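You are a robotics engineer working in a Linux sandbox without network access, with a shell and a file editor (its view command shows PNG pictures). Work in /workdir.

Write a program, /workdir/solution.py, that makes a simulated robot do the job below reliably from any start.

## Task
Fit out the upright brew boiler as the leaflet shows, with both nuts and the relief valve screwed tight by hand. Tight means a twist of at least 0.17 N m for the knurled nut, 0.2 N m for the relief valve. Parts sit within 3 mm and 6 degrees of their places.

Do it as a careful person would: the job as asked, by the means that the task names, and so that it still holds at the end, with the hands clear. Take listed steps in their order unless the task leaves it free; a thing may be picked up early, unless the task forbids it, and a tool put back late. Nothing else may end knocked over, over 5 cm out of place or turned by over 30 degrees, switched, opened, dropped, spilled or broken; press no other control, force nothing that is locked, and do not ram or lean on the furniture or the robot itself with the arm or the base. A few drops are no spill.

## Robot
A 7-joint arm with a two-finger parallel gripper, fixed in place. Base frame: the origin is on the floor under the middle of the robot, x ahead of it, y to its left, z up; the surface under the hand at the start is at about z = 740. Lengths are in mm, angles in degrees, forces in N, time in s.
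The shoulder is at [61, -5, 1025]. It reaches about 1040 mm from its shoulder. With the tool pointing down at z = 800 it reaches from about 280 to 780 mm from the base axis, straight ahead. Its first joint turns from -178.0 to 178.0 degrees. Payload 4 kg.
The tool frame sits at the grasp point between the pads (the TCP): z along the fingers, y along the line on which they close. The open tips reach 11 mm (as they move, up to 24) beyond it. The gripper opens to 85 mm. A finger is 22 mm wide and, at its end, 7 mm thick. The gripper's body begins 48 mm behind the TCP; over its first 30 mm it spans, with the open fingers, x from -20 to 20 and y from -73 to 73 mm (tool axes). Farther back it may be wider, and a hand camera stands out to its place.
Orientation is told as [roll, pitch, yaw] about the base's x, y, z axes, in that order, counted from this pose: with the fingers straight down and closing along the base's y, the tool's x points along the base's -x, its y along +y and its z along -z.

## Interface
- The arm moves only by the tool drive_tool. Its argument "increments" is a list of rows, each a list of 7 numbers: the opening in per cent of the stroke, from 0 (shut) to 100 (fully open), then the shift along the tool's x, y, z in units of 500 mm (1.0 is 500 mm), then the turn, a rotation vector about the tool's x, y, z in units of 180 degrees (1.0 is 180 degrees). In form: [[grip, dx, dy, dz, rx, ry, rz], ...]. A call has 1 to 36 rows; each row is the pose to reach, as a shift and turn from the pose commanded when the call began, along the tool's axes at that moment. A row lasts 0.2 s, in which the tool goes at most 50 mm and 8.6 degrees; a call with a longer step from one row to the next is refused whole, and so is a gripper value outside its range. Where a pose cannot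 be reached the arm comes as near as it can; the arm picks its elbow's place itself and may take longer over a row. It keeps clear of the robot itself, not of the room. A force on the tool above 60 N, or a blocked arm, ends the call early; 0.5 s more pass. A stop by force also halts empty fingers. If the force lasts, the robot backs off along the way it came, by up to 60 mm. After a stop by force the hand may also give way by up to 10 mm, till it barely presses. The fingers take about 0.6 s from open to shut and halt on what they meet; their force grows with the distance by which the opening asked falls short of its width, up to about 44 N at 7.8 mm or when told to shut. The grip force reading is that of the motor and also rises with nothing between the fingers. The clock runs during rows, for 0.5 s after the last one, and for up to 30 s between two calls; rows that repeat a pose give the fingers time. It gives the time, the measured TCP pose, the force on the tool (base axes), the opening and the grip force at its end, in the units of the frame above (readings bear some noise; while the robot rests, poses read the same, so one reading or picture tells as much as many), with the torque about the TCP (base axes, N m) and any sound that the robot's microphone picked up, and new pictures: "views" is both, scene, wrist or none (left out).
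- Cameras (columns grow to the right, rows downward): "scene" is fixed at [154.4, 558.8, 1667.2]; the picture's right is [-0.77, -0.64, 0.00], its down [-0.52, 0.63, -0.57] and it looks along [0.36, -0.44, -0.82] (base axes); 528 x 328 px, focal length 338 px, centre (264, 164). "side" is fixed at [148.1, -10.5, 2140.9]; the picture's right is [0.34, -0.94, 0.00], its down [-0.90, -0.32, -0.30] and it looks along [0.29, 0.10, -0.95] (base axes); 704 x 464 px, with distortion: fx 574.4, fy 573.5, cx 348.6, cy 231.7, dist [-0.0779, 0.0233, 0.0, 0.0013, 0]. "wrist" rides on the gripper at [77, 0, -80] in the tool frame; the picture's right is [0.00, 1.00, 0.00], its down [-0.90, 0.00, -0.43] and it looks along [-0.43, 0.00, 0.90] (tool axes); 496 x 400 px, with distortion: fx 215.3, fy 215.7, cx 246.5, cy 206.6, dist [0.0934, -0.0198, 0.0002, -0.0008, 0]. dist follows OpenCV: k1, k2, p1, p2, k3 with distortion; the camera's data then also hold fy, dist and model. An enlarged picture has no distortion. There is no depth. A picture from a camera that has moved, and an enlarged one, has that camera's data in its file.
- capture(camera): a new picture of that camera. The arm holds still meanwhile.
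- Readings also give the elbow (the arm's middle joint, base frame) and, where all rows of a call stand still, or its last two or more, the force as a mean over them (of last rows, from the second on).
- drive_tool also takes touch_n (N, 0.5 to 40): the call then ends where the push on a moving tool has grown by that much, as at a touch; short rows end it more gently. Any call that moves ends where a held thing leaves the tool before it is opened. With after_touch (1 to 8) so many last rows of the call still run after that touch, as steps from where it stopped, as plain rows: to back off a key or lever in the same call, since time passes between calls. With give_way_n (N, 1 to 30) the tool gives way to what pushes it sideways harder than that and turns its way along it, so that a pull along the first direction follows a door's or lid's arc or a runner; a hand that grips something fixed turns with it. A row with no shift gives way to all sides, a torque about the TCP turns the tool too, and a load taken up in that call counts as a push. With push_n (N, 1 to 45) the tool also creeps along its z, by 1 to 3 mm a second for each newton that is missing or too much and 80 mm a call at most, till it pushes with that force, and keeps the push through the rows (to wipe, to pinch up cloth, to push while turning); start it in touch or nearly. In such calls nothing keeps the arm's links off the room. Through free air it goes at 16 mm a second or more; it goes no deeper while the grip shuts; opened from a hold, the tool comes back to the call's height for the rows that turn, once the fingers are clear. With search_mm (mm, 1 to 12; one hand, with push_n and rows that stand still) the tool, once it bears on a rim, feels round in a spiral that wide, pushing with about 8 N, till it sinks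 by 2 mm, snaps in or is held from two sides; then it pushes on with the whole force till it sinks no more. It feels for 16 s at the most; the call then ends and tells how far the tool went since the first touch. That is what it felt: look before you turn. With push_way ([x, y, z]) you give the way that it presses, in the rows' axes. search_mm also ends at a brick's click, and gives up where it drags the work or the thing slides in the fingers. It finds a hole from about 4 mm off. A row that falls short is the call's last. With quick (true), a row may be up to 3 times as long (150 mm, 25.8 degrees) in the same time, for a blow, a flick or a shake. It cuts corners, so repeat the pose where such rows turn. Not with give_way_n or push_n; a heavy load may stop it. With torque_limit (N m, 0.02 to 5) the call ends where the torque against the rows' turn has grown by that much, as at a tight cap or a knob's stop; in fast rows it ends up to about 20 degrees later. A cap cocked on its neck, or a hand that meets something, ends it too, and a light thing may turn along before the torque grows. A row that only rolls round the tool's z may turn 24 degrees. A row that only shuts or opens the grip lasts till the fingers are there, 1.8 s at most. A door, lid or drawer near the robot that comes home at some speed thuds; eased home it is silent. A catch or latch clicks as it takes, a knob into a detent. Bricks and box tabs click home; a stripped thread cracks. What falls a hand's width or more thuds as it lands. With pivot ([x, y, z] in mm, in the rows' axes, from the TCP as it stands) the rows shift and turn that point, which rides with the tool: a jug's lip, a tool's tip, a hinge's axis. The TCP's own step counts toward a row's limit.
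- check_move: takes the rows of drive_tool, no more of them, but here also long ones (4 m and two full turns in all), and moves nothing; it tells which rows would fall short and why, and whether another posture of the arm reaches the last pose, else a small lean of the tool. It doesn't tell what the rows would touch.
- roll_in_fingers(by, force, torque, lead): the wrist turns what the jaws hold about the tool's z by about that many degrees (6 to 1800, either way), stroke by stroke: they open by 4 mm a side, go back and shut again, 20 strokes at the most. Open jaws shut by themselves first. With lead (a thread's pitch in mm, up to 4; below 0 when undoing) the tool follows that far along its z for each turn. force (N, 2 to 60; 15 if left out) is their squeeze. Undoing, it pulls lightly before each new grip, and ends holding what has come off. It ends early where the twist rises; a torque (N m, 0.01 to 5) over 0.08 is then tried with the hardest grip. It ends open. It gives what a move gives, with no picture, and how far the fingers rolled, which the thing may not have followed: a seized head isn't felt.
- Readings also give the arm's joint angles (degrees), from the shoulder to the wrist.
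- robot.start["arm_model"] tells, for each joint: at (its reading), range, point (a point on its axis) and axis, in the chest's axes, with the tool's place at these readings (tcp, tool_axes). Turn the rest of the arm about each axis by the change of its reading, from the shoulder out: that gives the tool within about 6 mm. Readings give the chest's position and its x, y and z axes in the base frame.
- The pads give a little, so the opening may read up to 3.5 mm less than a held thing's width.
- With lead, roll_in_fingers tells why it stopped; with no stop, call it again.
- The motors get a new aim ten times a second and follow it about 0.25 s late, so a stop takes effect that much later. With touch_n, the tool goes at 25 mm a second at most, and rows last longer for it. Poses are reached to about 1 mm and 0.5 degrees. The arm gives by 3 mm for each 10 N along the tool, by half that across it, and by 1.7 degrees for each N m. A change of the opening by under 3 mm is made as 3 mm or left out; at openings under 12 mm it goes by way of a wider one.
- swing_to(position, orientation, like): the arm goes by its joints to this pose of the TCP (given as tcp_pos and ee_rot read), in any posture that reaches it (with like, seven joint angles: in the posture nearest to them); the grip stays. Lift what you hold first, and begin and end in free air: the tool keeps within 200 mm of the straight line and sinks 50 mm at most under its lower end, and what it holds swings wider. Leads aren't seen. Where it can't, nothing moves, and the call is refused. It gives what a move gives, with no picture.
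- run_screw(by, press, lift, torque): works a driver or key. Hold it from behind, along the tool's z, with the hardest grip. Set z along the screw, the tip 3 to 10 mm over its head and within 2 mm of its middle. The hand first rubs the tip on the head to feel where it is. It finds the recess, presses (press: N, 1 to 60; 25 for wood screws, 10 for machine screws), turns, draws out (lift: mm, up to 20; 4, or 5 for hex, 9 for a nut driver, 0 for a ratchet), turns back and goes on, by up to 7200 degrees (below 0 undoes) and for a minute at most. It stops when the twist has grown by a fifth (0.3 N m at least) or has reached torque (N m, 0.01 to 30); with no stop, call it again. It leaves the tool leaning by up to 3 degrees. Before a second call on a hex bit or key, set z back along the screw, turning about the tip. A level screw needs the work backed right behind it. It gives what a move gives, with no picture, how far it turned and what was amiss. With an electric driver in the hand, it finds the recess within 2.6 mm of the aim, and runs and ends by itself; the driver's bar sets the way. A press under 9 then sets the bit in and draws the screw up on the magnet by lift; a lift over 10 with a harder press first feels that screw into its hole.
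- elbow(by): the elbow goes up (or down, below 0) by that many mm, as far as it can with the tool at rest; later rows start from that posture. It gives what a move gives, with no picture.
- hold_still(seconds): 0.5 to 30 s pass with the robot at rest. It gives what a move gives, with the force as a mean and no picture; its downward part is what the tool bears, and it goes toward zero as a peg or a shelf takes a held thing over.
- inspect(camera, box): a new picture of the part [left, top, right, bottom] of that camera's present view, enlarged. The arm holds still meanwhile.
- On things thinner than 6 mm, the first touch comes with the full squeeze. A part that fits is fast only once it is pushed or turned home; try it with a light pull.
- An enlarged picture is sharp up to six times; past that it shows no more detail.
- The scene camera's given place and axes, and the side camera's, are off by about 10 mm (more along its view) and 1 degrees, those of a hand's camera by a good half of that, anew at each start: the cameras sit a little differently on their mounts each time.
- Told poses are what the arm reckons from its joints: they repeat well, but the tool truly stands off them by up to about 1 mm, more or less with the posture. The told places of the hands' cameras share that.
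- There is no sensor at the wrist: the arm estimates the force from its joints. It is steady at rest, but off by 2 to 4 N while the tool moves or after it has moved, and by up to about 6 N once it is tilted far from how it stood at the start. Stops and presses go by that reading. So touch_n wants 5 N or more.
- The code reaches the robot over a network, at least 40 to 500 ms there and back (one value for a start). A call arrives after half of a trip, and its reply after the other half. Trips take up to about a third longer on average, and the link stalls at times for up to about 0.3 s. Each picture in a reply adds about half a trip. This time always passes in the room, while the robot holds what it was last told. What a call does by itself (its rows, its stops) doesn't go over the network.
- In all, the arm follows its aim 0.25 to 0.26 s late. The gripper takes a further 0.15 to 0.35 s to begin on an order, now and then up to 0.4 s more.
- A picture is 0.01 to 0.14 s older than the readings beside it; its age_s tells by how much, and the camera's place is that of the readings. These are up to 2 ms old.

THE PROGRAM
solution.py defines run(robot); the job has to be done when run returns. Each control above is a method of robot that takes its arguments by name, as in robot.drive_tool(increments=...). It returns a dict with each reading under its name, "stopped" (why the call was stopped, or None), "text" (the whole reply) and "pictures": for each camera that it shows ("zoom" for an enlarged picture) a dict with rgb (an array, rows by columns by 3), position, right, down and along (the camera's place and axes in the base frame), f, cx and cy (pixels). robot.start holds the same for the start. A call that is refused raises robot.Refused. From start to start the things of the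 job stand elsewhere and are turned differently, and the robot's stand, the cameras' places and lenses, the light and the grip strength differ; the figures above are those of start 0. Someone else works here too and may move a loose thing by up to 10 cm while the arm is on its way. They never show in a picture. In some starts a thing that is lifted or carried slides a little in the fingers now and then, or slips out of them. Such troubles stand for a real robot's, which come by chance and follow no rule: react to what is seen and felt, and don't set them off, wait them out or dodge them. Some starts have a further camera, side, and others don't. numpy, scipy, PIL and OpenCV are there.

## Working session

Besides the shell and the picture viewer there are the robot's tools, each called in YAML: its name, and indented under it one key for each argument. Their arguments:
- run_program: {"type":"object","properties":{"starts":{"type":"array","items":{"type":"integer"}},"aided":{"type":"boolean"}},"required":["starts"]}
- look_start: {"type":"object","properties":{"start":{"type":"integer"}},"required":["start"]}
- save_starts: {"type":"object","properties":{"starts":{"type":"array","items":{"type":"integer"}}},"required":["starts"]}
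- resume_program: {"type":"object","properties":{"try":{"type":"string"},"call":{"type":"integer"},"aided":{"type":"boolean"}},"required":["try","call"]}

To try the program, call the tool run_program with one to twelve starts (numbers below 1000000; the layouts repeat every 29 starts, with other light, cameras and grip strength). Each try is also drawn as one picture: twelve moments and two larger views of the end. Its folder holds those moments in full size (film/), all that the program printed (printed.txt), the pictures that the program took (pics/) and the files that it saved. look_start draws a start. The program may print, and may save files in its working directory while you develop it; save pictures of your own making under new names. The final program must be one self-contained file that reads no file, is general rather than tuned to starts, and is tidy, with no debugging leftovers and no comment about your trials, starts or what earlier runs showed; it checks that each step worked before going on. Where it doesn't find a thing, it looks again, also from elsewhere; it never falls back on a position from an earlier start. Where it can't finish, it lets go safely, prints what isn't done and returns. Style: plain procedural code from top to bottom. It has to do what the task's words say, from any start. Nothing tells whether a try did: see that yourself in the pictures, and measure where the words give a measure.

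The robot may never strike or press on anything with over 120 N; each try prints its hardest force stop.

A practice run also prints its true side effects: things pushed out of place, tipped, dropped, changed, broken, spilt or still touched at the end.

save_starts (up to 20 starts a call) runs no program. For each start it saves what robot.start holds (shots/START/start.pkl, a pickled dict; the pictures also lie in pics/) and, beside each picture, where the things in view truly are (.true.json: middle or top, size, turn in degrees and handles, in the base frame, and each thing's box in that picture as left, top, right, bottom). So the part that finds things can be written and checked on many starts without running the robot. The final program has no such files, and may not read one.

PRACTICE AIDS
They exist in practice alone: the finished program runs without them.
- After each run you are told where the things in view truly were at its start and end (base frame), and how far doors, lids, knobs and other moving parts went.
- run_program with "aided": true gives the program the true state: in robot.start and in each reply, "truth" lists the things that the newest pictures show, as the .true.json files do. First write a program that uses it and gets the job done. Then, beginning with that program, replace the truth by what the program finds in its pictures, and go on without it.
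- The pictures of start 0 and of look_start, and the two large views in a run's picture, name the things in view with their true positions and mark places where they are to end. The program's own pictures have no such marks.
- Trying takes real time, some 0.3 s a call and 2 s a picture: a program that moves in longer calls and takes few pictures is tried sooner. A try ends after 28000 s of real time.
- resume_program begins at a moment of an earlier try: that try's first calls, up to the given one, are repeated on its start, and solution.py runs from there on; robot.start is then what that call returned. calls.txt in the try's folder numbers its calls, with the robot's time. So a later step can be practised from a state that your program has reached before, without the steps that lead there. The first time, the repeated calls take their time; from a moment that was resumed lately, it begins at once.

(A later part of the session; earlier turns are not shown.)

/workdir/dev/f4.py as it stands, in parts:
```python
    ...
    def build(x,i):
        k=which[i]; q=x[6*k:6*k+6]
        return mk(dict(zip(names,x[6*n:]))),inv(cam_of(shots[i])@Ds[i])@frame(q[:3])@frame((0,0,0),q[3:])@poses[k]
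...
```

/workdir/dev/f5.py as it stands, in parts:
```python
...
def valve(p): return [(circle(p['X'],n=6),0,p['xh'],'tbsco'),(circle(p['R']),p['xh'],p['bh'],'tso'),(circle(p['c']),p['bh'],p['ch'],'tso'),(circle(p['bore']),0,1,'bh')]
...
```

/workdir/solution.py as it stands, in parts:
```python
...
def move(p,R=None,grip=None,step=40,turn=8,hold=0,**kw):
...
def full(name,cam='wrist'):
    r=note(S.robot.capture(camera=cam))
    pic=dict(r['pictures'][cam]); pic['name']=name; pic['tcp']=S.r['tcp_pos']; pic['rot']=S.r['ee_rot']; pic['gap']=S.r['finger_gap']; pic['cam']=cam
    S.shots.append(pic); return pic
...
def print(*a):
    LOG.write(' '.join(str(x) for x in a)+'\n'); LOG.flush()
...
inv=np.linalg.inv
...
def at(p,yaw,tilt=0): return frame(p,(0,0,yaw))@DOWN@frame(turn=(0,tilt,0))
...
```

View /workdir/tmp/m.png

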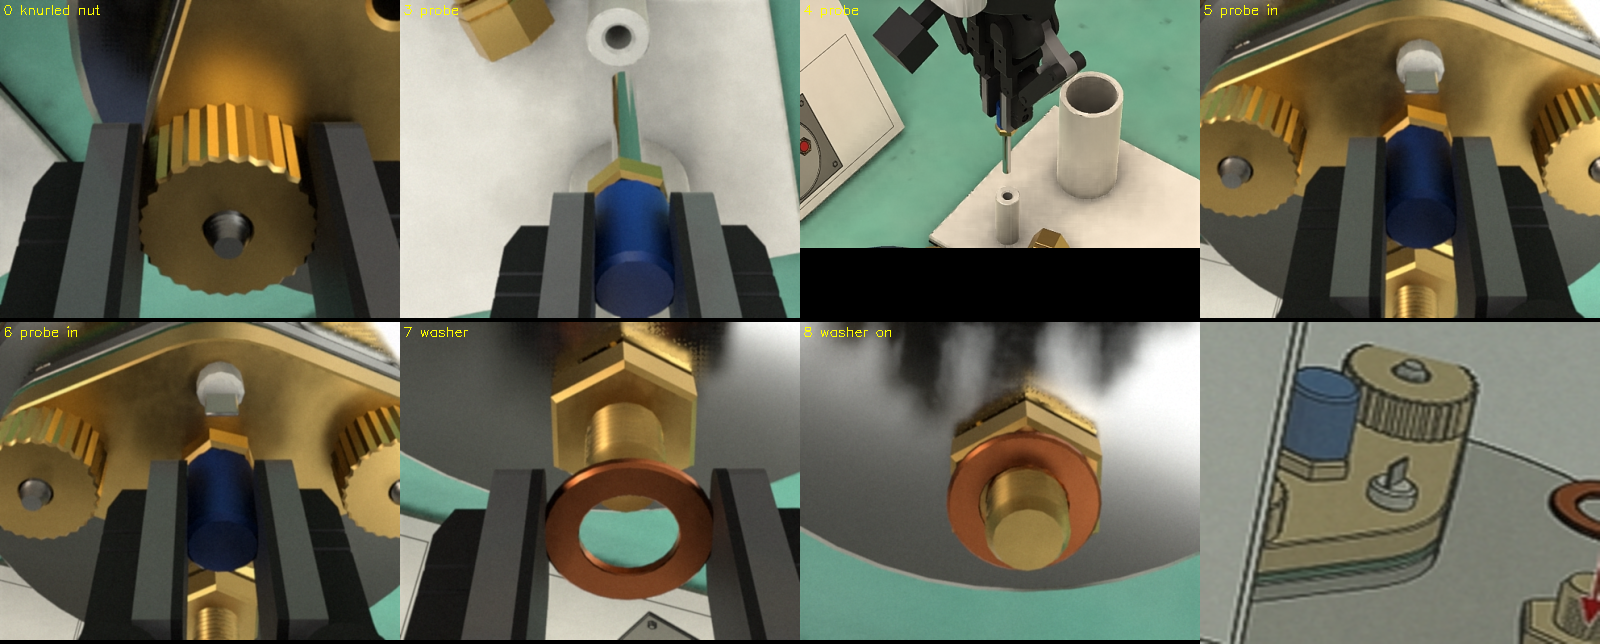

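```bash
cd /workdir; mkdir -p src
cat > src/1_shapes.py <<'EOF'
"""Fit out the brew boiler: gasket, heating element, two nuts, probe, washer and relief valve.

Everything is found with the hand's camera. Each thing is modelled as a stack of prisms; its colour gives a
rough pose and its edges an exact one. The same models keep the hand clear of the things on the bench.
Poses are 4 x 4 matrices in the base frame, lengths are in mm and angles in degrees.
"""
from itertools import product
from types import SimpleNamespace

import cv2
import numpy as np
from numpy.linalg import inv, norm
from scipy.spatial.transform import Rotation

state = SimpleNamespace()


class Trouble(Exception):
    """A step did not go as planned."""


# ---------------------------------------------------------------- poses

def frame(shift=(0, 0, 0), turn=(0, 0, 0)):
    pose = np.eye(4)
    pose[:3, :3] = Rotation.from_rotvec(turn, degrees=True).as_matrix()
    pose[:3, 3] = shift
    return pose


def up(height):
    return frame((0, 0, height))


def spin(angle):
    return frame(turn=(0, 0, angle))


def lean(angle):
    return frame(turn=(0, angle, 0))


def place(pose, points):
    """Points of a pose's own frame (or of a stack of poses) in the outer frame."""
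    return np.asarray(points, float) @ np.swapaxes(pose[..., :3, :3], -1, -2) + (
        pose[:3, 3] if pose.ndim == 2 else pose[:, None, :3, 3])


def nudge(pose, step, about=(0, 0, 0)):
    """The pose shifted by step[:3] and turned by step[3:] about its own point, both along the outer axes."""
    pivot = place(pose, about)
    return frame(pivot + step[:3], step[3:6]) @ frame(-pivot) @ pose


def turn_of(pose):
    return Rotation.from_matrix(pose[:3, :3]).as_rotvec(degrees=True)


def yaw_of(pose):
    return np.degrees(np.arctan2(pose[1, 0] - pose[0, 1], pose[0, 0] + pose[1, 1]))


def tilt_of(pose):
    return np.degrees(np.arccos(np.clip(pose[2, 2], -1, 1)))


def wrap(angle, period=360):
    return (angle + period / 2) % period - period / 2


DOWN = lean(180)
TABLE = 740.0


# ---------------------------------------------------------------- shapes

def circle(radius, x=0, y=0, corners=32):
    angles = np.arange(corners) * 2 * np.pi / corners
    return np.c_[x + radius * np.cos(angles), y + radius * np.sin(angles)]


def rectangle(x0, x1, y0, y1):
    return np.array([[x0, y0], [x1, y0], [x1, y1], [x0, y1]], float)


def lozenge(middle, end, reach, x=0):
    """The flange's outline: the hull of a large circle and two small ones at y = +-reach."""
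    a = np.arcsin((middle - end) / reach)
    flank, tip = np.linspace(-a, a, 5), np.linspace(a, np.pi - a, 9)
    half = np.r_[middle * np.c_[np.cos(flank), np.sin(flank)], end * np.c_[np.cos(tip), np.sin(tip)] + (0, reach)]
    return np.r_[half, -half] + (x, 0)


def prism(outline, low, high, edges="top foot side", colour=None, bore=0):
    """A convex upright prism. "edges" names those that show in pictures; a "hole" is only its two rims."""
    along = np.roll(outline, -1, 0) - outline
    sides = np.c_[along[:, 1], -along[:, 0], np.zeros(len(along))] / norm(along, axis=1)[:, None]
    middle = np.r_[outline.mean(0), (low + high) / 2]
    return SimpleNamespace(
        outline=outline, low=low, high=high, edges=edges, colour=colour, bore=bore, middle=middle,
        radius=np.hypot(norm(outline - middle[:2], axis=1).max(), (high - low) / 2),
        normals=np.r_[sides, [[0, 0, 1], [0, 0, -1]]], offsets=np.r_[(sides[:, :2] * outline).sum(1), high, -low])


def edge_samples(solid, step):
    """Rows of point, direction, the two faces' normals and whether the edge shows off the silhouette."""
    lines, count = [], len(solid.outline)
    for i, corner in enumerate(solid.outline):
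        following, side = solid.outline[(i + 1) % count], solid.normals[i]
        for name, z, cap in (("top", solid.high, solid.normals[-2]), ("foot", solid.low, solid.normals[-1])):
            if solid.edges == "hole" or name in solid.edges:
                lines.append((np.r_[corner, z], np.r_[following, z], cap, cap if solid.edges == "hole" else side, 1))
        if "side" in solid.edges:
            lines.append((np.r_[corner, solid.low], np.r_[corner, solid.high], side, solid.normals[:count][i - 1],
                          count <= 6))
    rows = []
    for start, end, one, other, crease in lines:
        n = max(1, round(norm(end - start) / step))
        rows += [np.r_[start + (end - start) * (k + 0.5) / n, (end - start) / norm(end - start), one, other, crease]
                 for k in range(n)]
    return rows


def skin_samples(solid, inset=1.0):
    """Points just under a prism's surface: in any picture they fall on the thing."""
    ring = solid.outline[::max(1, len(solid.outline) // 10)] - solid.middle[:2]
    radii = norm(ring, axis=1)[:, None]
    rings = [ring * (1 - inset / radii)] + ([ring / radii * (solid.bore + inset)] if solid.bore else [])
    half = max(0.0, (solid.high - solid.low) / 2 - inset)
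    levels = np.linspace(-half, half, 1 + int(np.ceil(half / 10))) if half > 1 else [0]
    return [np.r_[point, z] + solid.middle for ring in rings for point in ring for z in levels]


def shape(solids, step=1.5, **facts):
    bodies = [solid for solid in solids if solid.edges != "hole"]
    skin = [(point, solid.colour) for solid in bodies if solid.colour for point in skin_samples(solid)]
    corners = np.array([np.r_[point, z] for solid in bodies for point in solid.outline[::1 + len(solid.outline) // 16]
                        for z in (solid.low, solid.high)])
    middle = (corners.min(0) + corners.max(0)) / 2
    return SimpleNamespace(
        solids=solids, bodies=bodies, corners=corners, middle=middle, radius=norm(corners - middle, axis=1).max(),
        edges=np.array([row for solid in solids for row in edge_samples(solid, step)]),
        skin=np.array([point for point, _ in skin]), colours=[colour for _, colour in skin], **facts)


# The boiler's frame is on the bench under its middle, with x toward the valve's nipple.
PORT_X, STUD_Y, NIPPLE_X = -22.1, 36.0, 40.9
FLANGE_TOP, STUD_TOP, BOSS_TOP, NIPPLE_TOP = 126.0, 153.0, 127.0, 141.5
BOILER = shape([
    prism(rectangle(-84.5, 84.5, -69.5, 69.5), 0, 3.5, "top"),
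    prism(circle(65.07, corners=48), 3.5, 117.7, "top"),
    prism(circle(63), 110, 120, ""),
    prism(lozenge(26.72, 12.75, 35.2, PORT_X), 120, FLANGE_TOP, "top"),
    prism(circle(20.17, PORT_X), 120, FLANGE_TOP, "hole"),
    prism(circle(2.8, PORT_X, STUD_Y, 16), FLANGE_TOP, 151.6, "top side"),
    prism(circle(2.8, PORT_X, -STUD_Y, 16), FLANGE_TOP, 151.6, "top side"),
    prism(circle(13.6, NIPPLE_X, corners=6), 120, BOSS_TOP, "top", "brass"),
    prism(circle(5.15, NIPPLE_X, corners=24), BOSS_TOP, 141, "top", "brass")], 2.0)

# A part's frame is at the middle of its lowest face when fitted. It looks the same after a turn of "period".
GASKET = shape([
    prism(lozenge(27, 12.4, 36), 0.4, 2.5, "top foot", "green", bore=19.5),
    prism(circle(18.7), 0.4, 2.5, "hole"),
    prism(circle(3.4, 0, STUD_Y, 16), 0.4, 2.5, "hole"),
    prism(circle(3.4, 0, -STUD_Y, 16), 0.4, 2.5, "hole")],
    name="gasket", colour="green", period=180, reversible=True, tilts=(0, 20))
ELEMENT = shape([
    prism(circle(15, corners=20), 0, 86, "", "copper"),
    prism(lozenge(26.9, 12.5, 35.9), 86.2, 94.8, "top foot", "brass"),
    prism(circle(4.4, corners=16), 94.7, 94.8, "hole"),
    prism(circle(4.3, 0, STUD_Y, 16), 86.2, 94.8, "hole"),
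    prism(circle(4.3, 0, -STUD_Y, 16), 86.2, 94.8, "hole"),
    prism(circle(4.5, 18, 0, 16), 94.8, 100.5),
    prism(circle(4.5, -18, 0, 16), 94.8, 100.5),
    prism(rectangle(17.5, 18.5, -3, 3), 100.5, 108, ""),
    prism(rectangle(-18.5, -17.5, -3, 3), 100.5, 108, "")], 2.0,
    name="heating element", colour="copper", period=180, reversible=False, tilts=(0, 60, 83, 105, 165))
NUT = shape([
    prism(circle(12), 0, 12, colour="brass"),
    prism(circle(3.45, corners=16), 0, 12, "hole")], 1.0,
    name="knurled nut", colour="brass", period=0, reversible=True, tilts=(0, 30, 60, 90))
PROBE = shape([
    prism(circle(2.8, corners=12), 0, 44, "side"),
    prism(circle(7.9, corners=6), 44, 50, "top foot side", "brass"),
    prism(circle(6.93, corners=16), 50, 69.6, "top side", "blue")], 1.0,
    name="thermostat probe", colour="blue", period=60, reversible=False, tilts=(0, 60, 85))
WASHER = shape([
    prism(circle(12), 0.5, 1.7, "top foot", "copper", bore=7),
    prism(circle(6.9), 0.5, 1.7, "hole")], 1.0,
    name="copper washer", colour="copper", period=0, reversible=True, tilts=(0, 25))
VALVE = shape([
    prism(circle(14.5, corners=6), 0, 19.8, colour="brass"),
    prism(circle(11.5), 19.8, 43.9, "top side", "brass"),
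    prism(circle(8.6, corners=24), 43.9, 49.7, "top side", "red")], 1.0,
    name="relief valve", colour="red", period=60, reversible=False, tilts=(0, 75, 93, 110, 180))

SLAB = prism(rectangle(-85, 85, -95, 95), 3, 7.3, "top foot")
SLAB_BODY = prism(rectangle(-85, 85, -95, 95), 0, 8, "")
HOLDER_BOARD = shape([
    SLAB, SLAB_BODY,
    prism(circle(21, 45, 45), 8, 100, "top side"),
    prism(circle(17, 45, 45), 8, 100, "hole"),
    prism(circle(8.7, -50, 45, 16), 8, 56, "side")], 5.0)
RIB_BOARD = shape([
    SLAB, SLAB_BODY,
    prism(rectangle(-49, -41, 0, 90), 8, 16, ""),
    prism(rectangle(19, 61, 33, 47), 8, 16, "")], 5.0)

# The leaflet's own frame lies in its face: x along its lower edge, y up the slope.
LEAFLET = shape([prism(rectangle(-210, 210, 0, 323), -3, 0, "top")], 12.0)
LEAFLET_SLOPE = frame(turn=(55, 0, 0))


def distance(things, points, radii=0.0, limit=40.0):
    """The least clearance of balls from the things, given as (shape, pose); at most "limit"."""
    radii = np.broadcast_to(radii, len(points))
    least = limit
    for model, pose in things:
        local = place(inv(pose), points)
        for solid in model.bodies:
            near = norm(local - solid.middle, axis=1) - radii < solid.radius + least
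            if near.any():
                outside = local[near] @ solid.normals.T - solid.offsets
                side, cap = outside[:, :-2].max(1), outside[:, -2:].max(1)
                gaps = np.where((side > 0) & (cap > 0), np.hypot(side, cap), np.maximum(side, cap))
                least = min(least, (gaps - radii[near]).min())
    return least


def hidden(things, points, eye):
    """Which points the things hide from an eye."""
    covered = np.zeros(len(points), bool)
    for model, pose in things:
        local, local_eye = place(inv(pose), points), place(inv(pose), eye)
        for solid in model.bodies:
            room = solid.offsets - 0.2 - local @ solid.normals.T
            rate = (local_eye - local) @ solid.normals.T
            where = room / np.where(abs(rate) < 1e-9, 1e-9, rate)
            covered |= np.where(rate <= -1e-9, where, 0).max(1) < np.where(rate > -1e-9, where, 1).min(1)
    return covered


EOF
cat > src/2_arm.py <<'EOF'
# ---------------------------------------------------------------- the hand and the arm

SHOULDER = np.array([60.0, 0.0, 1025.0])
UPPER_ARM, FOREARM, HAND = 420.8, 314.4, 309.5
NEAREST, FARTHEST = 258.0, 725.0
STROKE, PAD = 85.0, 6.7
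CAMERA = frame((77, 0, -80)) @ lean(-25.46) @ spin(90)


def tip_reach(gap):
    """How far the finger tips reach beyond the TCP at an opening."""
    return float(np.interp(gap, (0, 14.5, 25.1, 38.3, 55.1, 68.3, 85.1), (24.1, 24.2, 23.8, 22.6, 20, 16.9, 11)))


def pad_points(gap):
    tip = tip_reach(gap)
    return np.array([(x, side * y, tip - back) for side in (-1, 1) for y in (gap / 2, gap / 2 + PAD)
                     for x in np.linspace(-11, 11, 7) for back in (0, 3, 7, 12, 18, 25, 32, 38)])


def hand_balls(gap):
    """Centres and radii of balls that cover the hand, its camera and the wrist, in the tool's frame."""
    tip, half = tip_reach(gap), gap / 2
    balls = [(*point, 0) for point in pad_points(gap)]
    for side in (-1, 1):
        balls += [(x, side * (half + out), tip - back, radius) for x in (-4, 4)
                  for out, back, radius in ((8.5, 13, 4.5), (9.5, 20, 5.5), (11, 28, 7), (13, 37, 9))]
        balls += [(x, side * y, z, 13) for x in (-8, 8) for y, z in (
            (half + 18, tip - 50), (half / 2 + 34, tip / 2 - 52), (half / 3 + 46, -68), (half / 2 + 16, -50), (15, -62),
            (38, -70), (45, -88))]
    balls += [(0, 0, -95, 40), (0, 0, -125, 42), (87, 0, -98, 30), (55, 0, -115, 22)]
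    balls += [(58, y, -170, 28) for y in (-28, 0, 28)] + [(0, 0, z, 49) for z in range(-160, -320, -30)]
    balls = np.array(balls, float)
    return balls[:, :3], balls[:, 3]


def fingers(gap):
    """The fingers as a thing that hides parts from the camera."""
    tip, half = tip_reach(gap), gap / 2
    return SimpleNamespace(bodies=[
        prism(rectangle(-x, x, *sorted((side * (half - 0.6), side * (half + out)))), -90, tip - back)
        for side in (-1, 1) for x, out, back in ((12, 8, 0), (10, 16, 8), (16, 45, 34))]
        + [prism(rectangle(-22, 22, -50, 50), -90, -46)])


def posture(pose):
    """The arm with its elbow up at a tool pose: reach, elbow, wrist and the last three joint angles."""
    wrist = pose[:3, 3] - HAND * pose[:3, 2]
    reach = norm(wrist - SHOULDER)
    ahead = (wrist - SHOULDER) / reach
    across = np.cross((0, 0, 1), ahead) / norm(ahead[:2])
    part = (UPPER_ARM ** 2 - FOREARM ** 2 + reach ** 2) / (2 * reach)
    elbow = SHOULDER + part * ahead + np.sqrt(max(UPPER_ARM ** 2 - part ** 2, 0)) * np.cross(ahead, across)
    forearm = (wrist - elbow) / norm(wrist - elbow)
    hinge = np.cross(forearm, pose[:3, 2])
    swivel, bend, roll = np.degrees([
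        np.arctan2(np.cross(across, hinge) @ forearm, across @ hinge),
        np.arctan2(norm(hinge), forearm @ pose[:3, 2]),
        np.arctan2(np.cross(hinge, pose[:3, 1]) @ pose[:3, 2], -hinge @ pose[:3, 1])])
    return SimpleNamespace(reach=reach, elbow=elbow, wrist=wrist, swivel=swivel, bend=bend, roll=roll)


def strain(pose):
    """How near the arm is to its limits at a tool pose: 0 at ease, infinite where it should not go."""
    arm = posture(pose)
    shares = np.array([(arm.reach - 690) / (FARTHEST - 690), (300 - arm.reach) / (300 - NEAREST),
                       (abs(arm.swivel) - 70) / 45, (30 - arm.bend) / 21, (arm.bend - 98) / 14,
                       (abs(arm.roll) - 130) / 32])
    return np.inf if shares.max() > 1.001 else (np.maximum(shares, 0) ** 2).sum()


def surroundings(*without):
    """The things on the bench as (shape, pose), but for those named."""
    return [thing for name, thing in state.things.items() if name not in without]


def clearance(pose, gap, things, limit=40.0):
    """How far the hand and the forearm are from the bench and the things at a tool pose."""
    centres, radii = hand_balls(gap)
    arm = posture(pose)
    points = np.r_[place(pose, centres), np.linspace(arm.wrist, arm.elbow, 7)]
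    radii = np.r_[radii, np.full(7, 52.0)]
    return distance(things, points, radii, min(limit, (points[:, 2] - radii).min() - TABLE))


def load_clearance(pose, things):
    """The same for the held part."""
    if not state.held:
        return np.inf
    model, grip = state.held
    points = place(pose @ grip, np.r_[model.corners, model.skin, model.edges[::8, :3]])
    return distance(things, points, 0, points[:, 2].min() - TABLE)


def tool():
    """The measured tool pose."""
    pose = frame(state.reading["tcp_pos"])
    pose[:3, :3] = Rotation.from_euler("xyz", state.reading["ee_rot"], degrees=True).as_matrix()
    return pose @ DOWN


def drive(poses, opening=None, **limits):
    """Go through tool poses, a row each. True if a limit that was asked for ended the move."""
    state.opening = state.opening if opening is None else float(np.clip(opening, 0, STROKE))
    for first in range(0, len(poses), 36):
        steps = [inv(state.aim) @ pose for pose in poses[first:first + 36]]
        rows = [[100 * state.opening / STROKE, *(step[:3, 3] / 500).tolist(), *(turn_of(step) / 180).tolist()]
                for step in steps]
        state.reading = state.robot.drive_tool(increments=rows, **limits)
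        state.aim = state.aim @ steps[-1]
        stopped = state.reading["stopped"]
        if stopped or "out of reach" in state.reading["text"]:
            state.aim = tool()
        if state.held and state.reading["finger_gap"] < state.width - 2.4:
            raise Trouble("the part left the fingers")
        if stopped and limits and "asked" in stopped:
            return True
        if stopped or "out of reach" in state.reading["text"]:
            raise Trouble(stopped or "a pose was out of reach")
    return False


def grip(opening):
    drive([state.aim], opening)


def between(start, goal, step, turn=7.5):
    """Poses on the straight way from one to the other."""
    change = inv(start) @ goal
    count = max(1, int(np.ceil(max(norm(change[:3, 3]) / step, norm(turn_of(change)) / turn))))
    return [start @ frame(change[:3, 3] * k / count, turn_of(change) * k / count) for k in range(1, count + 1)]


def glide(goal, step=20.0, **limits):
    return drive(between(state.aim, goal, step), **limits)


def settle(goal):
    """Come to rest at a pose, closer than the arm does by itself."""
    drive(between(state.aim, goal, 10) + [goal] * 2)
    for _ in range(3):
        if norm(tool()[:3, 3] - goal[:3, 3]) < 0.45 and norm(turn_of(inv(tool()) @ goal)) < 0.5:
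            break
        state.aim = tool()
        drive(between(state.aim, goal, 10) + [goal] * 2)


def within_reach(pose):
    """The pose, moved level toward or away from the robot as far as the arm needs."""
    wrist = pose[:3, 3] - HAND * pose[:3, 2] - SHOULDER
    level = norm(wrist[:2])
    bounds = np.sqrt(np.maximum(np.array([NEAREST, FARTHEST]) ** 2 - wrist[2] ** 2, 1))
    return frame(np.r_[wrist[:2] * (np.clip(level, *bounds) / level - 1), 0]) @ pose


def carry_over(start, goal, twist):
    """Poses from start to goal on which the hand twists about the vertical by the given angle."""
    yaws = [yaw_of(pose @ DOWN) for pose in (start, goal)]
    tilts = [turn_of(pose @ DOWN @ spin(-yaw)) for pose, yaw in zip((start, goal), yaws)]
    angle = np.hypot(twist, norm(tilts[1] - tilts[0]))
    count = int(np.ceil(max(norm(goal[:3, 3] - start[:3, 3]) / 38, angle / 7.5, 1)))
    return [frame(start[:3, 3] + s * (goal[:3, 3] - start[:3, 3]), tilts[0] + s * (tilts[1] - tilts[0]))
            @ spin(yaws[0] + s * twist) @ DOWN for s in np.arange(1, count + 1) / count]


def followable(path):
    """Whether the wrist's joints stay in range, without a flip, from where they are along a path."""
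    arms = [posture(pose) for pose in path]
    rolls = np.unwrap([arm.roll for arm in arms], period=360)
    rolls += 360 * round((state.reading["joint angles"][6] - rolls[0]) / 360)
    swivels = np.array([arm.swivel for arm in arms])
    return (abs(rolls).max() <= max(168, abs(rolls[0]) + 3) and abs(swivels).max() <= max(140, abs(swivels[0]) + 3)
            and abs(np.diff(swivels)).max() < 35 and max(arm.bend for arm in arms) < max(114, arms[0].bend + 1))


def route(goal, margin=22.0):
    """The lowest way to a tool pose (up, across, down) that stays clear of everything, or None."""
    start, things, gap = state.aim, surroundings(), state.reading["finger_gap"]

    def room(pose):
        return min(clearance(pose, gap, things), load_clearance(pose, things))

    ends = [(pose[:3, 3], room(pose) - 2) for pose in (start, goal)]
    twist = wrap(yaw_of(goal @ DOWN) - yaw_of(start @ DOWN))
    for height in [0, *np.arange(min(start[2, 3], goal[2, 3]) + 30, 1130, 30)]:
        tops = [within_reach(up(max(0, height - pose[2, 3])) @ pose) for pose in (start, goal)]
        for turn in (twist, twist - 360 * np.sign(twist)):
            path = between(start, tops[0], 30) + carry_over(*tops, turn) + between(tops[1], goal, 30)
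            path = [within_reach(pose) for pose in path[:-1]] + [goal]
            path = [pose for pose, last in zip(path, [start] + path) if not np.allclose(pose, last, atol=1e-3)] or [goal]
            if followable([start] + path) and all(
                    room(pose) >= min([margin] + [least + 0.2 * norm(pose[:3, 3] - end) for end, least in ends])
                    for last, row in zip([start] + path, path) for pose in between(last, row, 20, 8.5)):
                return [pose for last, row in zip([start] + path, path) for pose in between(last, row, 45, 8.4)]
    return None


def travel(goal):
    path = route(goal)
    if path is None:
        raise Trouble("no clear way for the hand")
    drive(path + [goal])


def unwind():
    """Swing high over the bench into the posture, elbow up, that all planning assumes."""
    for (x, y), yaw in product(((450, 100), (420, -60), (400, 250), (500, 0)), (-90, -50, -130, 90, 180)):
        goal = frame((x, y, 1080), (0, 0, yaw)) @ DOWN
        arm = posture(goal)
        like = [np.degrees(np.arctan2(y, x - SHOULDER[0])), 20, 0, 80, 0, arm.bend, arm.roll]
        try:
            state.reading = state.robot.swing_to(position=[x, y, 1080], orientation=[0, 0, yaw],
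                                                 like=[float(angle) for angle in like])
        except state.robot.Refused:
            continue
        state.aim = tool()
        joints = state.reading["joint angles"]
        if joints[1] > 0 and abs(joints[2]) < 60 and abs(joints[4]) < 60:
            return


EOF
cat > src/3_camera.py <<'EOF'
# ---------------------------------------------------------------- pictures

def snap(box):
    """An undistorted picture of a part of the hand camera's view, with the tool pose that it was taken at."""
    shot = state.robot.inspect(camera="wrist", box=[float(edge) for edge in box])["pictures"]["zoom"]
    told = frame(shot["position"])
    told[:3, :3] = Rotation.from_matrix(np.array([shot["right"], shot["down"], shot["along"]]).T).as_matrix()
    rgb = np.asarray(shot["rgb"], np.float32)
    return SimpleNamespace(
        rgb=rgb, logs=cv2.GaussianBlur(np.log(rgb + 25), (0, 0), 0.8), masks=None, f=shot["f"],
        centre=np.array([shot["cx"], shot["cy"]]) - 0.5, size=np.array(rgb.shape[1::-1]),
        tool=told @ inv(CAMERA), gap=state.reading["finger_gap"])


def snap_at(point, radius):
    """A picture that just holds a ball around a point."""
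    lens = state.lens
    size = np.array(lens["rgb"].shape[1::-1])
    local = place(inv(tool() @ state.camera), point)
    slope = local[:2] / max(local[2], 1)
    middle = (lens["cx"], lens["cy"]) + lens["f"] * slope * (1 + lens["dist"][0] * min(slope @ slope, 1))
    half = size * np.clip(lens["f"] * radius / max(local[2], 1) / size[1], 1 / 12, 1 / 2)
    middle = np.clip(middle, half, size - half)
    return snap(np.r_[middle - half, middle + half])


def pixels(picture, local):
    return local[..., :2] / np.maximum(local[..., 2:], 1) * picture.f + picture.centre


def eye_of(picture):
    return picture.tool @ state.camera


def sweep(height=1060, x=540, stops=(-290, -90, 110, 310), yaws=(-75, -255)):
    """Pictures of the whole bench, each spot from several sides."""
    pictures = []
    for yaw, row in zip(yaws, (stops, stops[::-1])):
        for y in row:
            heading = np.degrees(np.arctan2(y, x - SHOULDER[0]))
            goal = within_reach(frame((x, y + 60 * (yaw < -180), height), (0, 0, yaw + heading / 3)) @ DOWN)
            travel(goal)
            pictures.append(snap((78, 2, 418, 276)))
    return pictures


EOF
cat > dev/hook_collect.py <<'EOF'
import pickle
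LOG=open('log.txt','w')
def log(*a):
    LOG.write(' '.join(str(x) for x in a)+'\n'); LOG.flush()
def run(robot):
    state.robot,state.reading,state.held,state.things,state.opening=robot,robot.start,None,{},85.
    state.aim=tool(); state.camera=CAMERA; state.lens=robot.start['pictures']['wrist']
    truth={}
    def add(r):
        for t in r.get('truth') or []: truth[(t['name'],tuple(t['centre']))]=t
    add(robot.start)
    ins=robot.inspect
    class W:
        def __getattr__(s,k): return getattr(robot,k)
        def inspect(s,**k):
            r=ins(**k); add(r); W.last=r.get('truth'); return r
    state.robot=W()
    log('start',state.reading['joint angles']); unwind(); log('unwound',state.reading['t'],state.reading['joint angles'])
    D=dict(sweep=sweep()); log('swept',state.reading['t'],state.reading['joint angles'])
    D['truth']=list(truth.values())
    def view(name,p,yaw,d,tilt,rad):
        az=np.degrees(np.arctan2(p[1],p[0]-60))
        R=spin(yaw+az)@DOWN@lean(tilt); G=frame(np.array(p)-d*(R@CAMERA)[:3,2]-(R@CAMERA)[:3,3])@R
        G=within_reach(G)
        if not np.isfinite(strain(G)) or clearance(G,85,surroundings())<20: log('skip',name,yaw); return
        try: travel(G)
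        except Trouble as e: log('trouble',name,yaw,e); return
        e1=tool()[:3,3]-G[:3,3]; drive([G]*3); e2=tool()[:3,3]-G[:3,3]; a=posture(G)
        log(name,state.reading['t'],np.round(e1,1),np.round(e2,1),np.round([a.reach,a.swivel,a.bend,a.roll]),state.reading['joint angles'])
        pic=snap_at(p,rad); pic.truth=W.last; D.setdefault(name,[]).append(pic)
    for t in D['truth']:
        c=t['centre']
        if t['name']=='leaflet': state.things['leaflet']=(LEAFLET,frame((c[0],c[1],TABLE),(0,0,t['yaw']))@frame((0,-96,0))@LEAFLET_SLOPE)
        elif t['name']=='upright brew boiler': state.things['boiler']=(BOILER,frame((c[0],c[1],TABLE),(0,0,t['yaw']))); b=np.array([c[0],c[1],868.])
        elif t['name']=='kitting board' and t['size'][2]>50: state.things['b1']=(HOLDER_BOARD,frame((c[0],c[1],TABLE),(0,0,t['yaw'])))
    for yaw,d,tilt in ((-260,220,0),(-310,230,-22),(-170,220,0),(-90,220,0),(-50,230,-22)): view('boiler',b,yaw,d,tilt,78)
    grip(55); D['pads']=snap_at(place(tool(),(11,0,0)),45); grip(85)
    for i,t in enumerate(sorted(D['truth'],key=lambda t:-t['centre'][1])):
        if t['name'] in('leaflet','upright brew boiler','kitting board'): continue
        for yaw in ((-50,-120) if i%2 else (-120,-50)): view('%s %d'%(t['name'],i),t['centre'],yaw,230+max(t['size'])*.3,0 if yaw<-100 else -8,max(t['size'])/2+25)
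    for v in D.values():
        for p in (v if isinstance(v,list) else [v]):
            if hasattr(p,'logs'): p.logs=None; p.rgb=p.rgb.astype(np.uint8)
    pickle.dump(D,open('data.pkl','wb'))
EOF
cat src/1_shapes.py src/2_arm.py src/3_camera.py dev/hook_collect.py > solution.py; python3 -c "
import time;t=time.time()
exec(open('solution.py').read().split('import pickle')[0]); print(time.time()-t); print(np.round(CAMERA,3)); print([(m.name,len(m.edges),len(m.skin)) for m in (GASKET,ELEMENT,NUT,PROBE,WASHER,VALVE)])
for p,e in (([562.2,206.0,956.5],[0,-25,-60]),([583.5,11.1,889.3],[0,-25,-30]),([626.4,-309.3,891.8],[0,-35.2,79.9])):
    state.reading=dict(tcp_pos=p,ee_rot=e); a=posture(tool()); print(np.round([a.reach,a.swivel,a.bend,a.roll]))
"
```

```text
0.5364859104156494
[[  0.     -0.903  -0.43   77.   ]
 [  1.      0.      0.      0.   ]
 [  0.     -0.43    0.903 -80.   ]
 [  0.      0.      0.      1.   ]]
[('gasket', 496, 28), ('heating element', 496, 88), ('knurled nut', 544, 22), ('thermostat probe', 1028, 44), ('copper washer', 192, 22), ('relief valve', 1316, 69)]
[581. -26.  71.  74.]
[442. -35.  29. 111.]
[732.  31. 111. -65.]
```

run_program:
  starts: [1,2,9,14]
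  aided: true

```text
start 1: the program ran to its end; ended at 120 s after 89 calls; force stops 0; side effects: none; picture: runs/008_start1/film.png
truly, at the start (base frame, mm): upright brew boiler middle [601.0, 154.0, 816.0], turned -60.0 degrees; flange gasket middle [629.0, 450.0, 757.0], turned -84.0 degrees; coiled heating element middle [723.0, -123.0, 790.0], turned -103.0 degrees; thermostat probe middle [638.0, -55.0, 787.0], turned -79.0 degrees; copper washer middle [636.0, 365.0, 757.0], turned -84.0 degrees; knurled nut middle [456.0, 539.0, 746.0], turned 103.0 degrees; knurled nut middle [500.0, 411.0, 754.0], turned -34.0 degrees; relief valve middle [447.0, -25.0, 752.0], turned -95.0 degrees; kitting board middle [604.0, -113.0, 790.0], turned -79.0 degrees
truly, at the end (base frame, mm): upright brew boiler middle [601.0, 154.0, 816.0], turned -60.0 degrees; flange gasket middle [629.0, 450.0, 757.0], turned -84.0 degrees; coiled heating element middle [723.0, -123.0, 790.0], turned -103.0 degrees; thermostat probe middle [638.0, -55.0, 787.0], turned -79.0 degrees; copper washer middle [636.0, 365.0, 757.0], turned -84.0 degrees; knurled nut middle [456.0, 539.0, 746.0], turned 103.0 degrees; knurled nut middle [500.0, 411.0, 754.0], turned -34.0 degrees; relief valve middle [447.0, -25.0, 752.0], turned -95.0 degrees; brass elbow middle [861.0, -286.0, 752.0], turned 154.0 degrees; brass elbow middle [861.0, -335.0, 752.0], turned -160.0 degrees; brass elbow middle [910.0, -286.0, 752.0], turned -32.0 degrees; parts bin middle [910.0, -310.0, 770.0], turned -90.0 degrees; brass elbow middle [910.0, -335.0, 752.0], turned 56.0 degrees; kitting board middle [604.0, -113.0, 790.0], turned -79.0 degrees

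start 2: the program ran to its end; ended at 125 s after 95 calls; force stops 0; side effects: none; picture: runs/008_start2/film.png
truly, at the start (base frame, mm): upright brew boiler middle [566.0, 125.0, 816.0], turned 131.0 degrees; flange gasket middle [609.0, 423.0, 757.0], turned -90.0 degrees; coiled heating element middle [587.0, -252.0, 790.0], turned 119.0 degrees; thermostat probe middle [584.0, -92.0, 787.0], turned -75.0 degrees; copper washer middle [605.0, 338.0, 757.0], turned -90.0 degrees; knurled nut middle [391.0, 293.0, 746.0], turned -10.0 degrees; knurled nut middle [541.0, 320.0, 754.0], turned -4.0 degrees; relief valve middle [332.0, -68.0, 752.0], turned -64.0 degrees; kitting board middle [554.0, -152.0, 790.0], turned -75.0 degrees; leaflet middle [799.0, 46.0, 873.0], turned -88.0 degrees
truly, at the end (base frame, mm): upright brew boiler middle [566.0, 125.0, 816.0], turned 131.0 degrees; flange gasket middle [609.0, 423.0, 757.0], turned -90.0 degrees; coiled heating element middle [587.0, -252.0, 790.0], turned 119.0 degrees; thermostat probe middle [584.0, -92.0, 787.0], turned -75.0 degrees; copper washer middle [605.0, 338.0, 757.0], turned -90.0 degrees; knurled nut middle [391.0, 293.0, 746.0], turned -10.0 degrees; knurled nut middle [541.0, 320.0, 754.0], turned -4.0 degrees; relief valve middle [332.0, -68.0, 752.0], turned -64.0 degrees; brass elbow middle [811.0, -336.0, 752.0], turned 154.0 degrees; brass elbow middle [811.0, -385.0, 752.0], turned -160.0 degrees; brass elbow middle [860.0, -336.0, 752.0], turned -32.0 degrees; parts bin middle [860.0, -360.0, 770.0], turned -90.0 degrees; brass elbow middle [860.0, -385.0, 752.0], turned 56.0 degrees; kitting board middle [554.0, -152.0, 790.0], turned -75.0 degrees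; leaflet middle [799.0, 46.0, 873.0], turned -88.0 degrees

start 9: the program ran to its end; ended at 137 s after 77 calls; force stops 0; side effects: none; picture: runs/008_start9/film.png
truly, at the start (base frame, mm): upright brew boiler middle [708.0, -25.0, 816.0], turned -98.0 degrees; flange gasket middle [740.0, 299.0, 757.0], turned -99.0 degrees; coiled heating element middle [735.0, -270.0, 762.0], turned -115.0 degrees; thermostat probe middle [622.0, -200.0, 787.0], turned -86.0 degrees; copper washer middle [725.0, 215.0, 757.0], turned -99.0 degrees; knurled nut middle [552.0, 265.0, 746.0], turned 28.0 degrees; knurled nut middle [625.0, 106.0, 746.0], turned 128.0 degrees; relief valve middle [583.0, -220.0, 760.0], turned 102.0 degrees; kitting board middle [581.0, -253.0, 790.0], turned -86.0 degrees
truly, at the end (base frame, mm): upright brew boiler middle [708.0, -25.0, 816.0], turned -98.0 degrees; flange gasket middle [740.0, 299.0, 757.0], turned -99.0 degrees; coiled heating element middle [735.0, -270.0, 762.0], turned -115.0 degrees; thermostat probe middle [622.0, -200.0, 787.0], turned -86.0 degrees; copper washer middle [725.0, 215.0, 757.0], turned -99.0 degrees; knurled nut middle [552.0, 265.0, 746.0], turned 28.0 degrees; knurled nut middle [625.0, 106.0, 746.0], turned 128.0 degrees; relief valve middle [583.0, -220.0, 760.0], turned 102.0 degrees; kitting board middle [581.0, -253.0, 790.0], turned -86.0 degrees; brass elbow middle [960.0, -436.0, 752.0], turned 154.0 degrees; brass elbow middle [960.0, -485.0, 752.0], turned -160.0 degrees; brass elbow middle [1010.0, -436.0, 752.0], turned -32.0 degrees; leaflet middle [991.0, 49.0, 873.0], turned -85.0 degrees; parts bin middle [1010.0, -460.0, 770.0], turned -90.0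 degrees; brass elbow middle [1010.0, -485.0, 752.0], turned 56.0 degrees

start 14: the program ran to its end; ended at 103 s after 77 calls; force stops 0; side effects: none; picture: runs/008_start14/film.png
truly, at the start (base frame, mm): upright brew boiler middle [652.0, 90.0, 816.0], turned 128.0 degrees; flange gasket middle [624.0, 392.0, 757.0], turned -68.0 degrees; coiled heating element middle [479.0, -109.0, 790.0], turned -155.0 degrees; thermostat probe middle [634.0, -210.0, 787.0], turned -114.0 degrees; copper washer middle [653.0, 312.0, 757.0], turned -68.0 degrees; knurled nut middle [511.0, 307.0, 754.0], turned 59.0 degrees; knurled nut middle [532.0, 233.0, 752.0], turned 38.0 degrees; relief valve middle [459.0, -10.0, 752.0], turned 132.0 degrees; kitting board middle [573.0, -237.0, 790.0], turned -114.0 degrees
truly, at the end (base frame, mm): upright brew boiler middle [652.0, 90.0, 816.0], turned 128.0 degrees; flange gasket middle [624.0, 392.0, 757.0], turned -68.0 degrees; coiled heating element middle [479.0, -109.0, 790.0], turned -155.0 degrees; thermostat probe middle [634.0, -210.0, 787.0], turned -114.0 degrees; copper washer middle [653.0, 312.0, 757.0], turned -68.0 degrees; knurled nut middle [511.0, 307.0, 754.0], turned 59.0 degrees; knurled nut middle [532.0, 233.0, 752.0], turned 38.0 degrees; relief valve middle [459.0, -10.0, 752.0], turned 132.0 degrees; kitting board middle [573.0, -237.0, 790.0], turned -114.0 degrees; brass elbow middle [861.0, -386.0, 752.0], turned 154.0 degrees; brass elbow middle [860.0, -435.0, 752.0], turned -160.0 degrees; parts bin middle [910.0, -410.0, 770.0], turned -90.0 degrees; leaflet middle [897.0, 112.0, 873.0], turned -91.0 degrees
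```

```bash
cd /workdir; for d in $(ls -d runs/* | tail -4); do echo $d; head -3 $d/log.txt | cut -c1-150; grep -E "skip|trouble" $d/log.txt | tr '\n' ';'; done; tail -12 $d/log.txt | cut -c1-170
```

```text
runs/008_start1
start [142.1, -34.9, 87.4, 83.7, 35.2, 96.6, 129.3]
unwound 6.5 [13.7, 12.7, -0.6, 85.6, 0.1, 81.7, 75.8]
swept 27.9 [-5.7, 34.2, 40.6, 62.5, -21.5, 90.4, -44.5]
runs/008_start14
start [126.2, -41.6, 76.2, 92.0, 40.5, 97.4, 132.0]
unwound 5.8 [13.7, 12.6, -0.4, 85.8, -0.1, 81.6, 75.7]
swept 27.7 [-5.9, 33.8, 39.4, 62.4, -20.7, 89.9, -44.9]
runs/008_start2
start [-54.0, 39.6, -94.5, 92.4, 39.4, 90.9, 138.9]
unwound 4.8 [11.8, 12.8, -3.1, 85.6, 0.6, 81.7, 75.0]
swept 26.2 [-5.2, 34.1, 40.8, 62.7, -21.3, 89.9, -44.5]
runs/008_start9
start [-12.0, 27.3, 34.0, 74.3, -14.9, 82.8, -135.2]
unwound 11.5 [10.6, 12.9, -4.5, 85.5, 0.8, 81.9, 74.7]
swept 39.4 [-5.7, 33.9, 39.8, 62.5, -21.0, 89.9, -44.7]
knurled nut 1 82.8 [-0.2 -0.5  0.9] [ 0.3 -0.5  0.9] [531.  -9.  51. 117.] [37.3, 36.2, 2.5, 89.1, 7.0, 50.2, 118.6]
knurled nut 1 87.8 [ 0.5 -0.7  0.9] [ 0.4 -0.6  1.2] [595.  -0.  64.  58.] [38.9, 43.7, 16.0, 73.4, -11.9, 64.3, 66.7]
copper washer 3 92.7 [0.4 0.2 1.5] [0.4 0.2 1.6] [668.  -7.  71. 122.] [25.9, 54.0, 5.5, 50.4, 2.6, 70.8, 124.4]
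copper washer 3 97.8 [ 0.8 -0.1  1.2] [0.7 0.2 1.3] [725.  -0.  93.  58.] [21.6, 67.5, 12.6, 19.4, -11.3, 93.3, 60.7]
knurled nut 4 101.8 [ 0.7 -0.1  1.3] [0.9 0.2 1.2] [611.  -0.  66.  58.] [20.3, 45.8, 15.3, 69.1, -11.8, 66.3, 66.3]
knurled nut 4 106.8 [1.3 0.6 1. ] [1.2 0.5 1.1] [546.  -8.  53. 118.] [18.9, 38.1, 1.6, 85.1, 7.7, 52.3, 118.7]
thermostat probe 6 113.3 [ 1.8 -0.   2.2] [ 1.8 -0.1  2.2] [650.  -0.  77.  57.] [-7.5, 47.3, 23.0, 56.7, -17.2, 78.4, 67.6]
thermostat probe 6 118.3 [1.6 0.6 2.2] [1.7 0.5 2. ] [580.  -8.  62. 119.] [-6.5, 37.0, 9.7, 76.5, 0.8, 62.2, 124.5]
relief valve 7 121.7 [1.7 0.2 2.1] [1.8 0.3 2. ] [544.  -8.  55. 118.] [-9.1, 35.6, 10.2, 85.8, 0.5, 54.2, 124.2]
relief valve 7 126.8 [2.5 0.4 1.5] [2.4 0.4 1.7] [611.  -0.  68.  58.] [-8.3, 44.7, 24.3, 68.9, -17.9, 69.6, 69.8]
coiled heating element 9 131.8 [1.9 0.8 2.1] [1.9 0.8 2.4] [695.  -7.  79. 122.] [-11.9, 57.4, 11.6, 38.6, -3.5, 79.5, 126.8]
coiled heating element 9 136.8 [2.4 0.2 2.3] [2.4 0.3 2.5] [725.  -0.  95.  58.] [-17.2, 66.2, 16.9, 17.5, -15.5, 96.8, 60.7]
```

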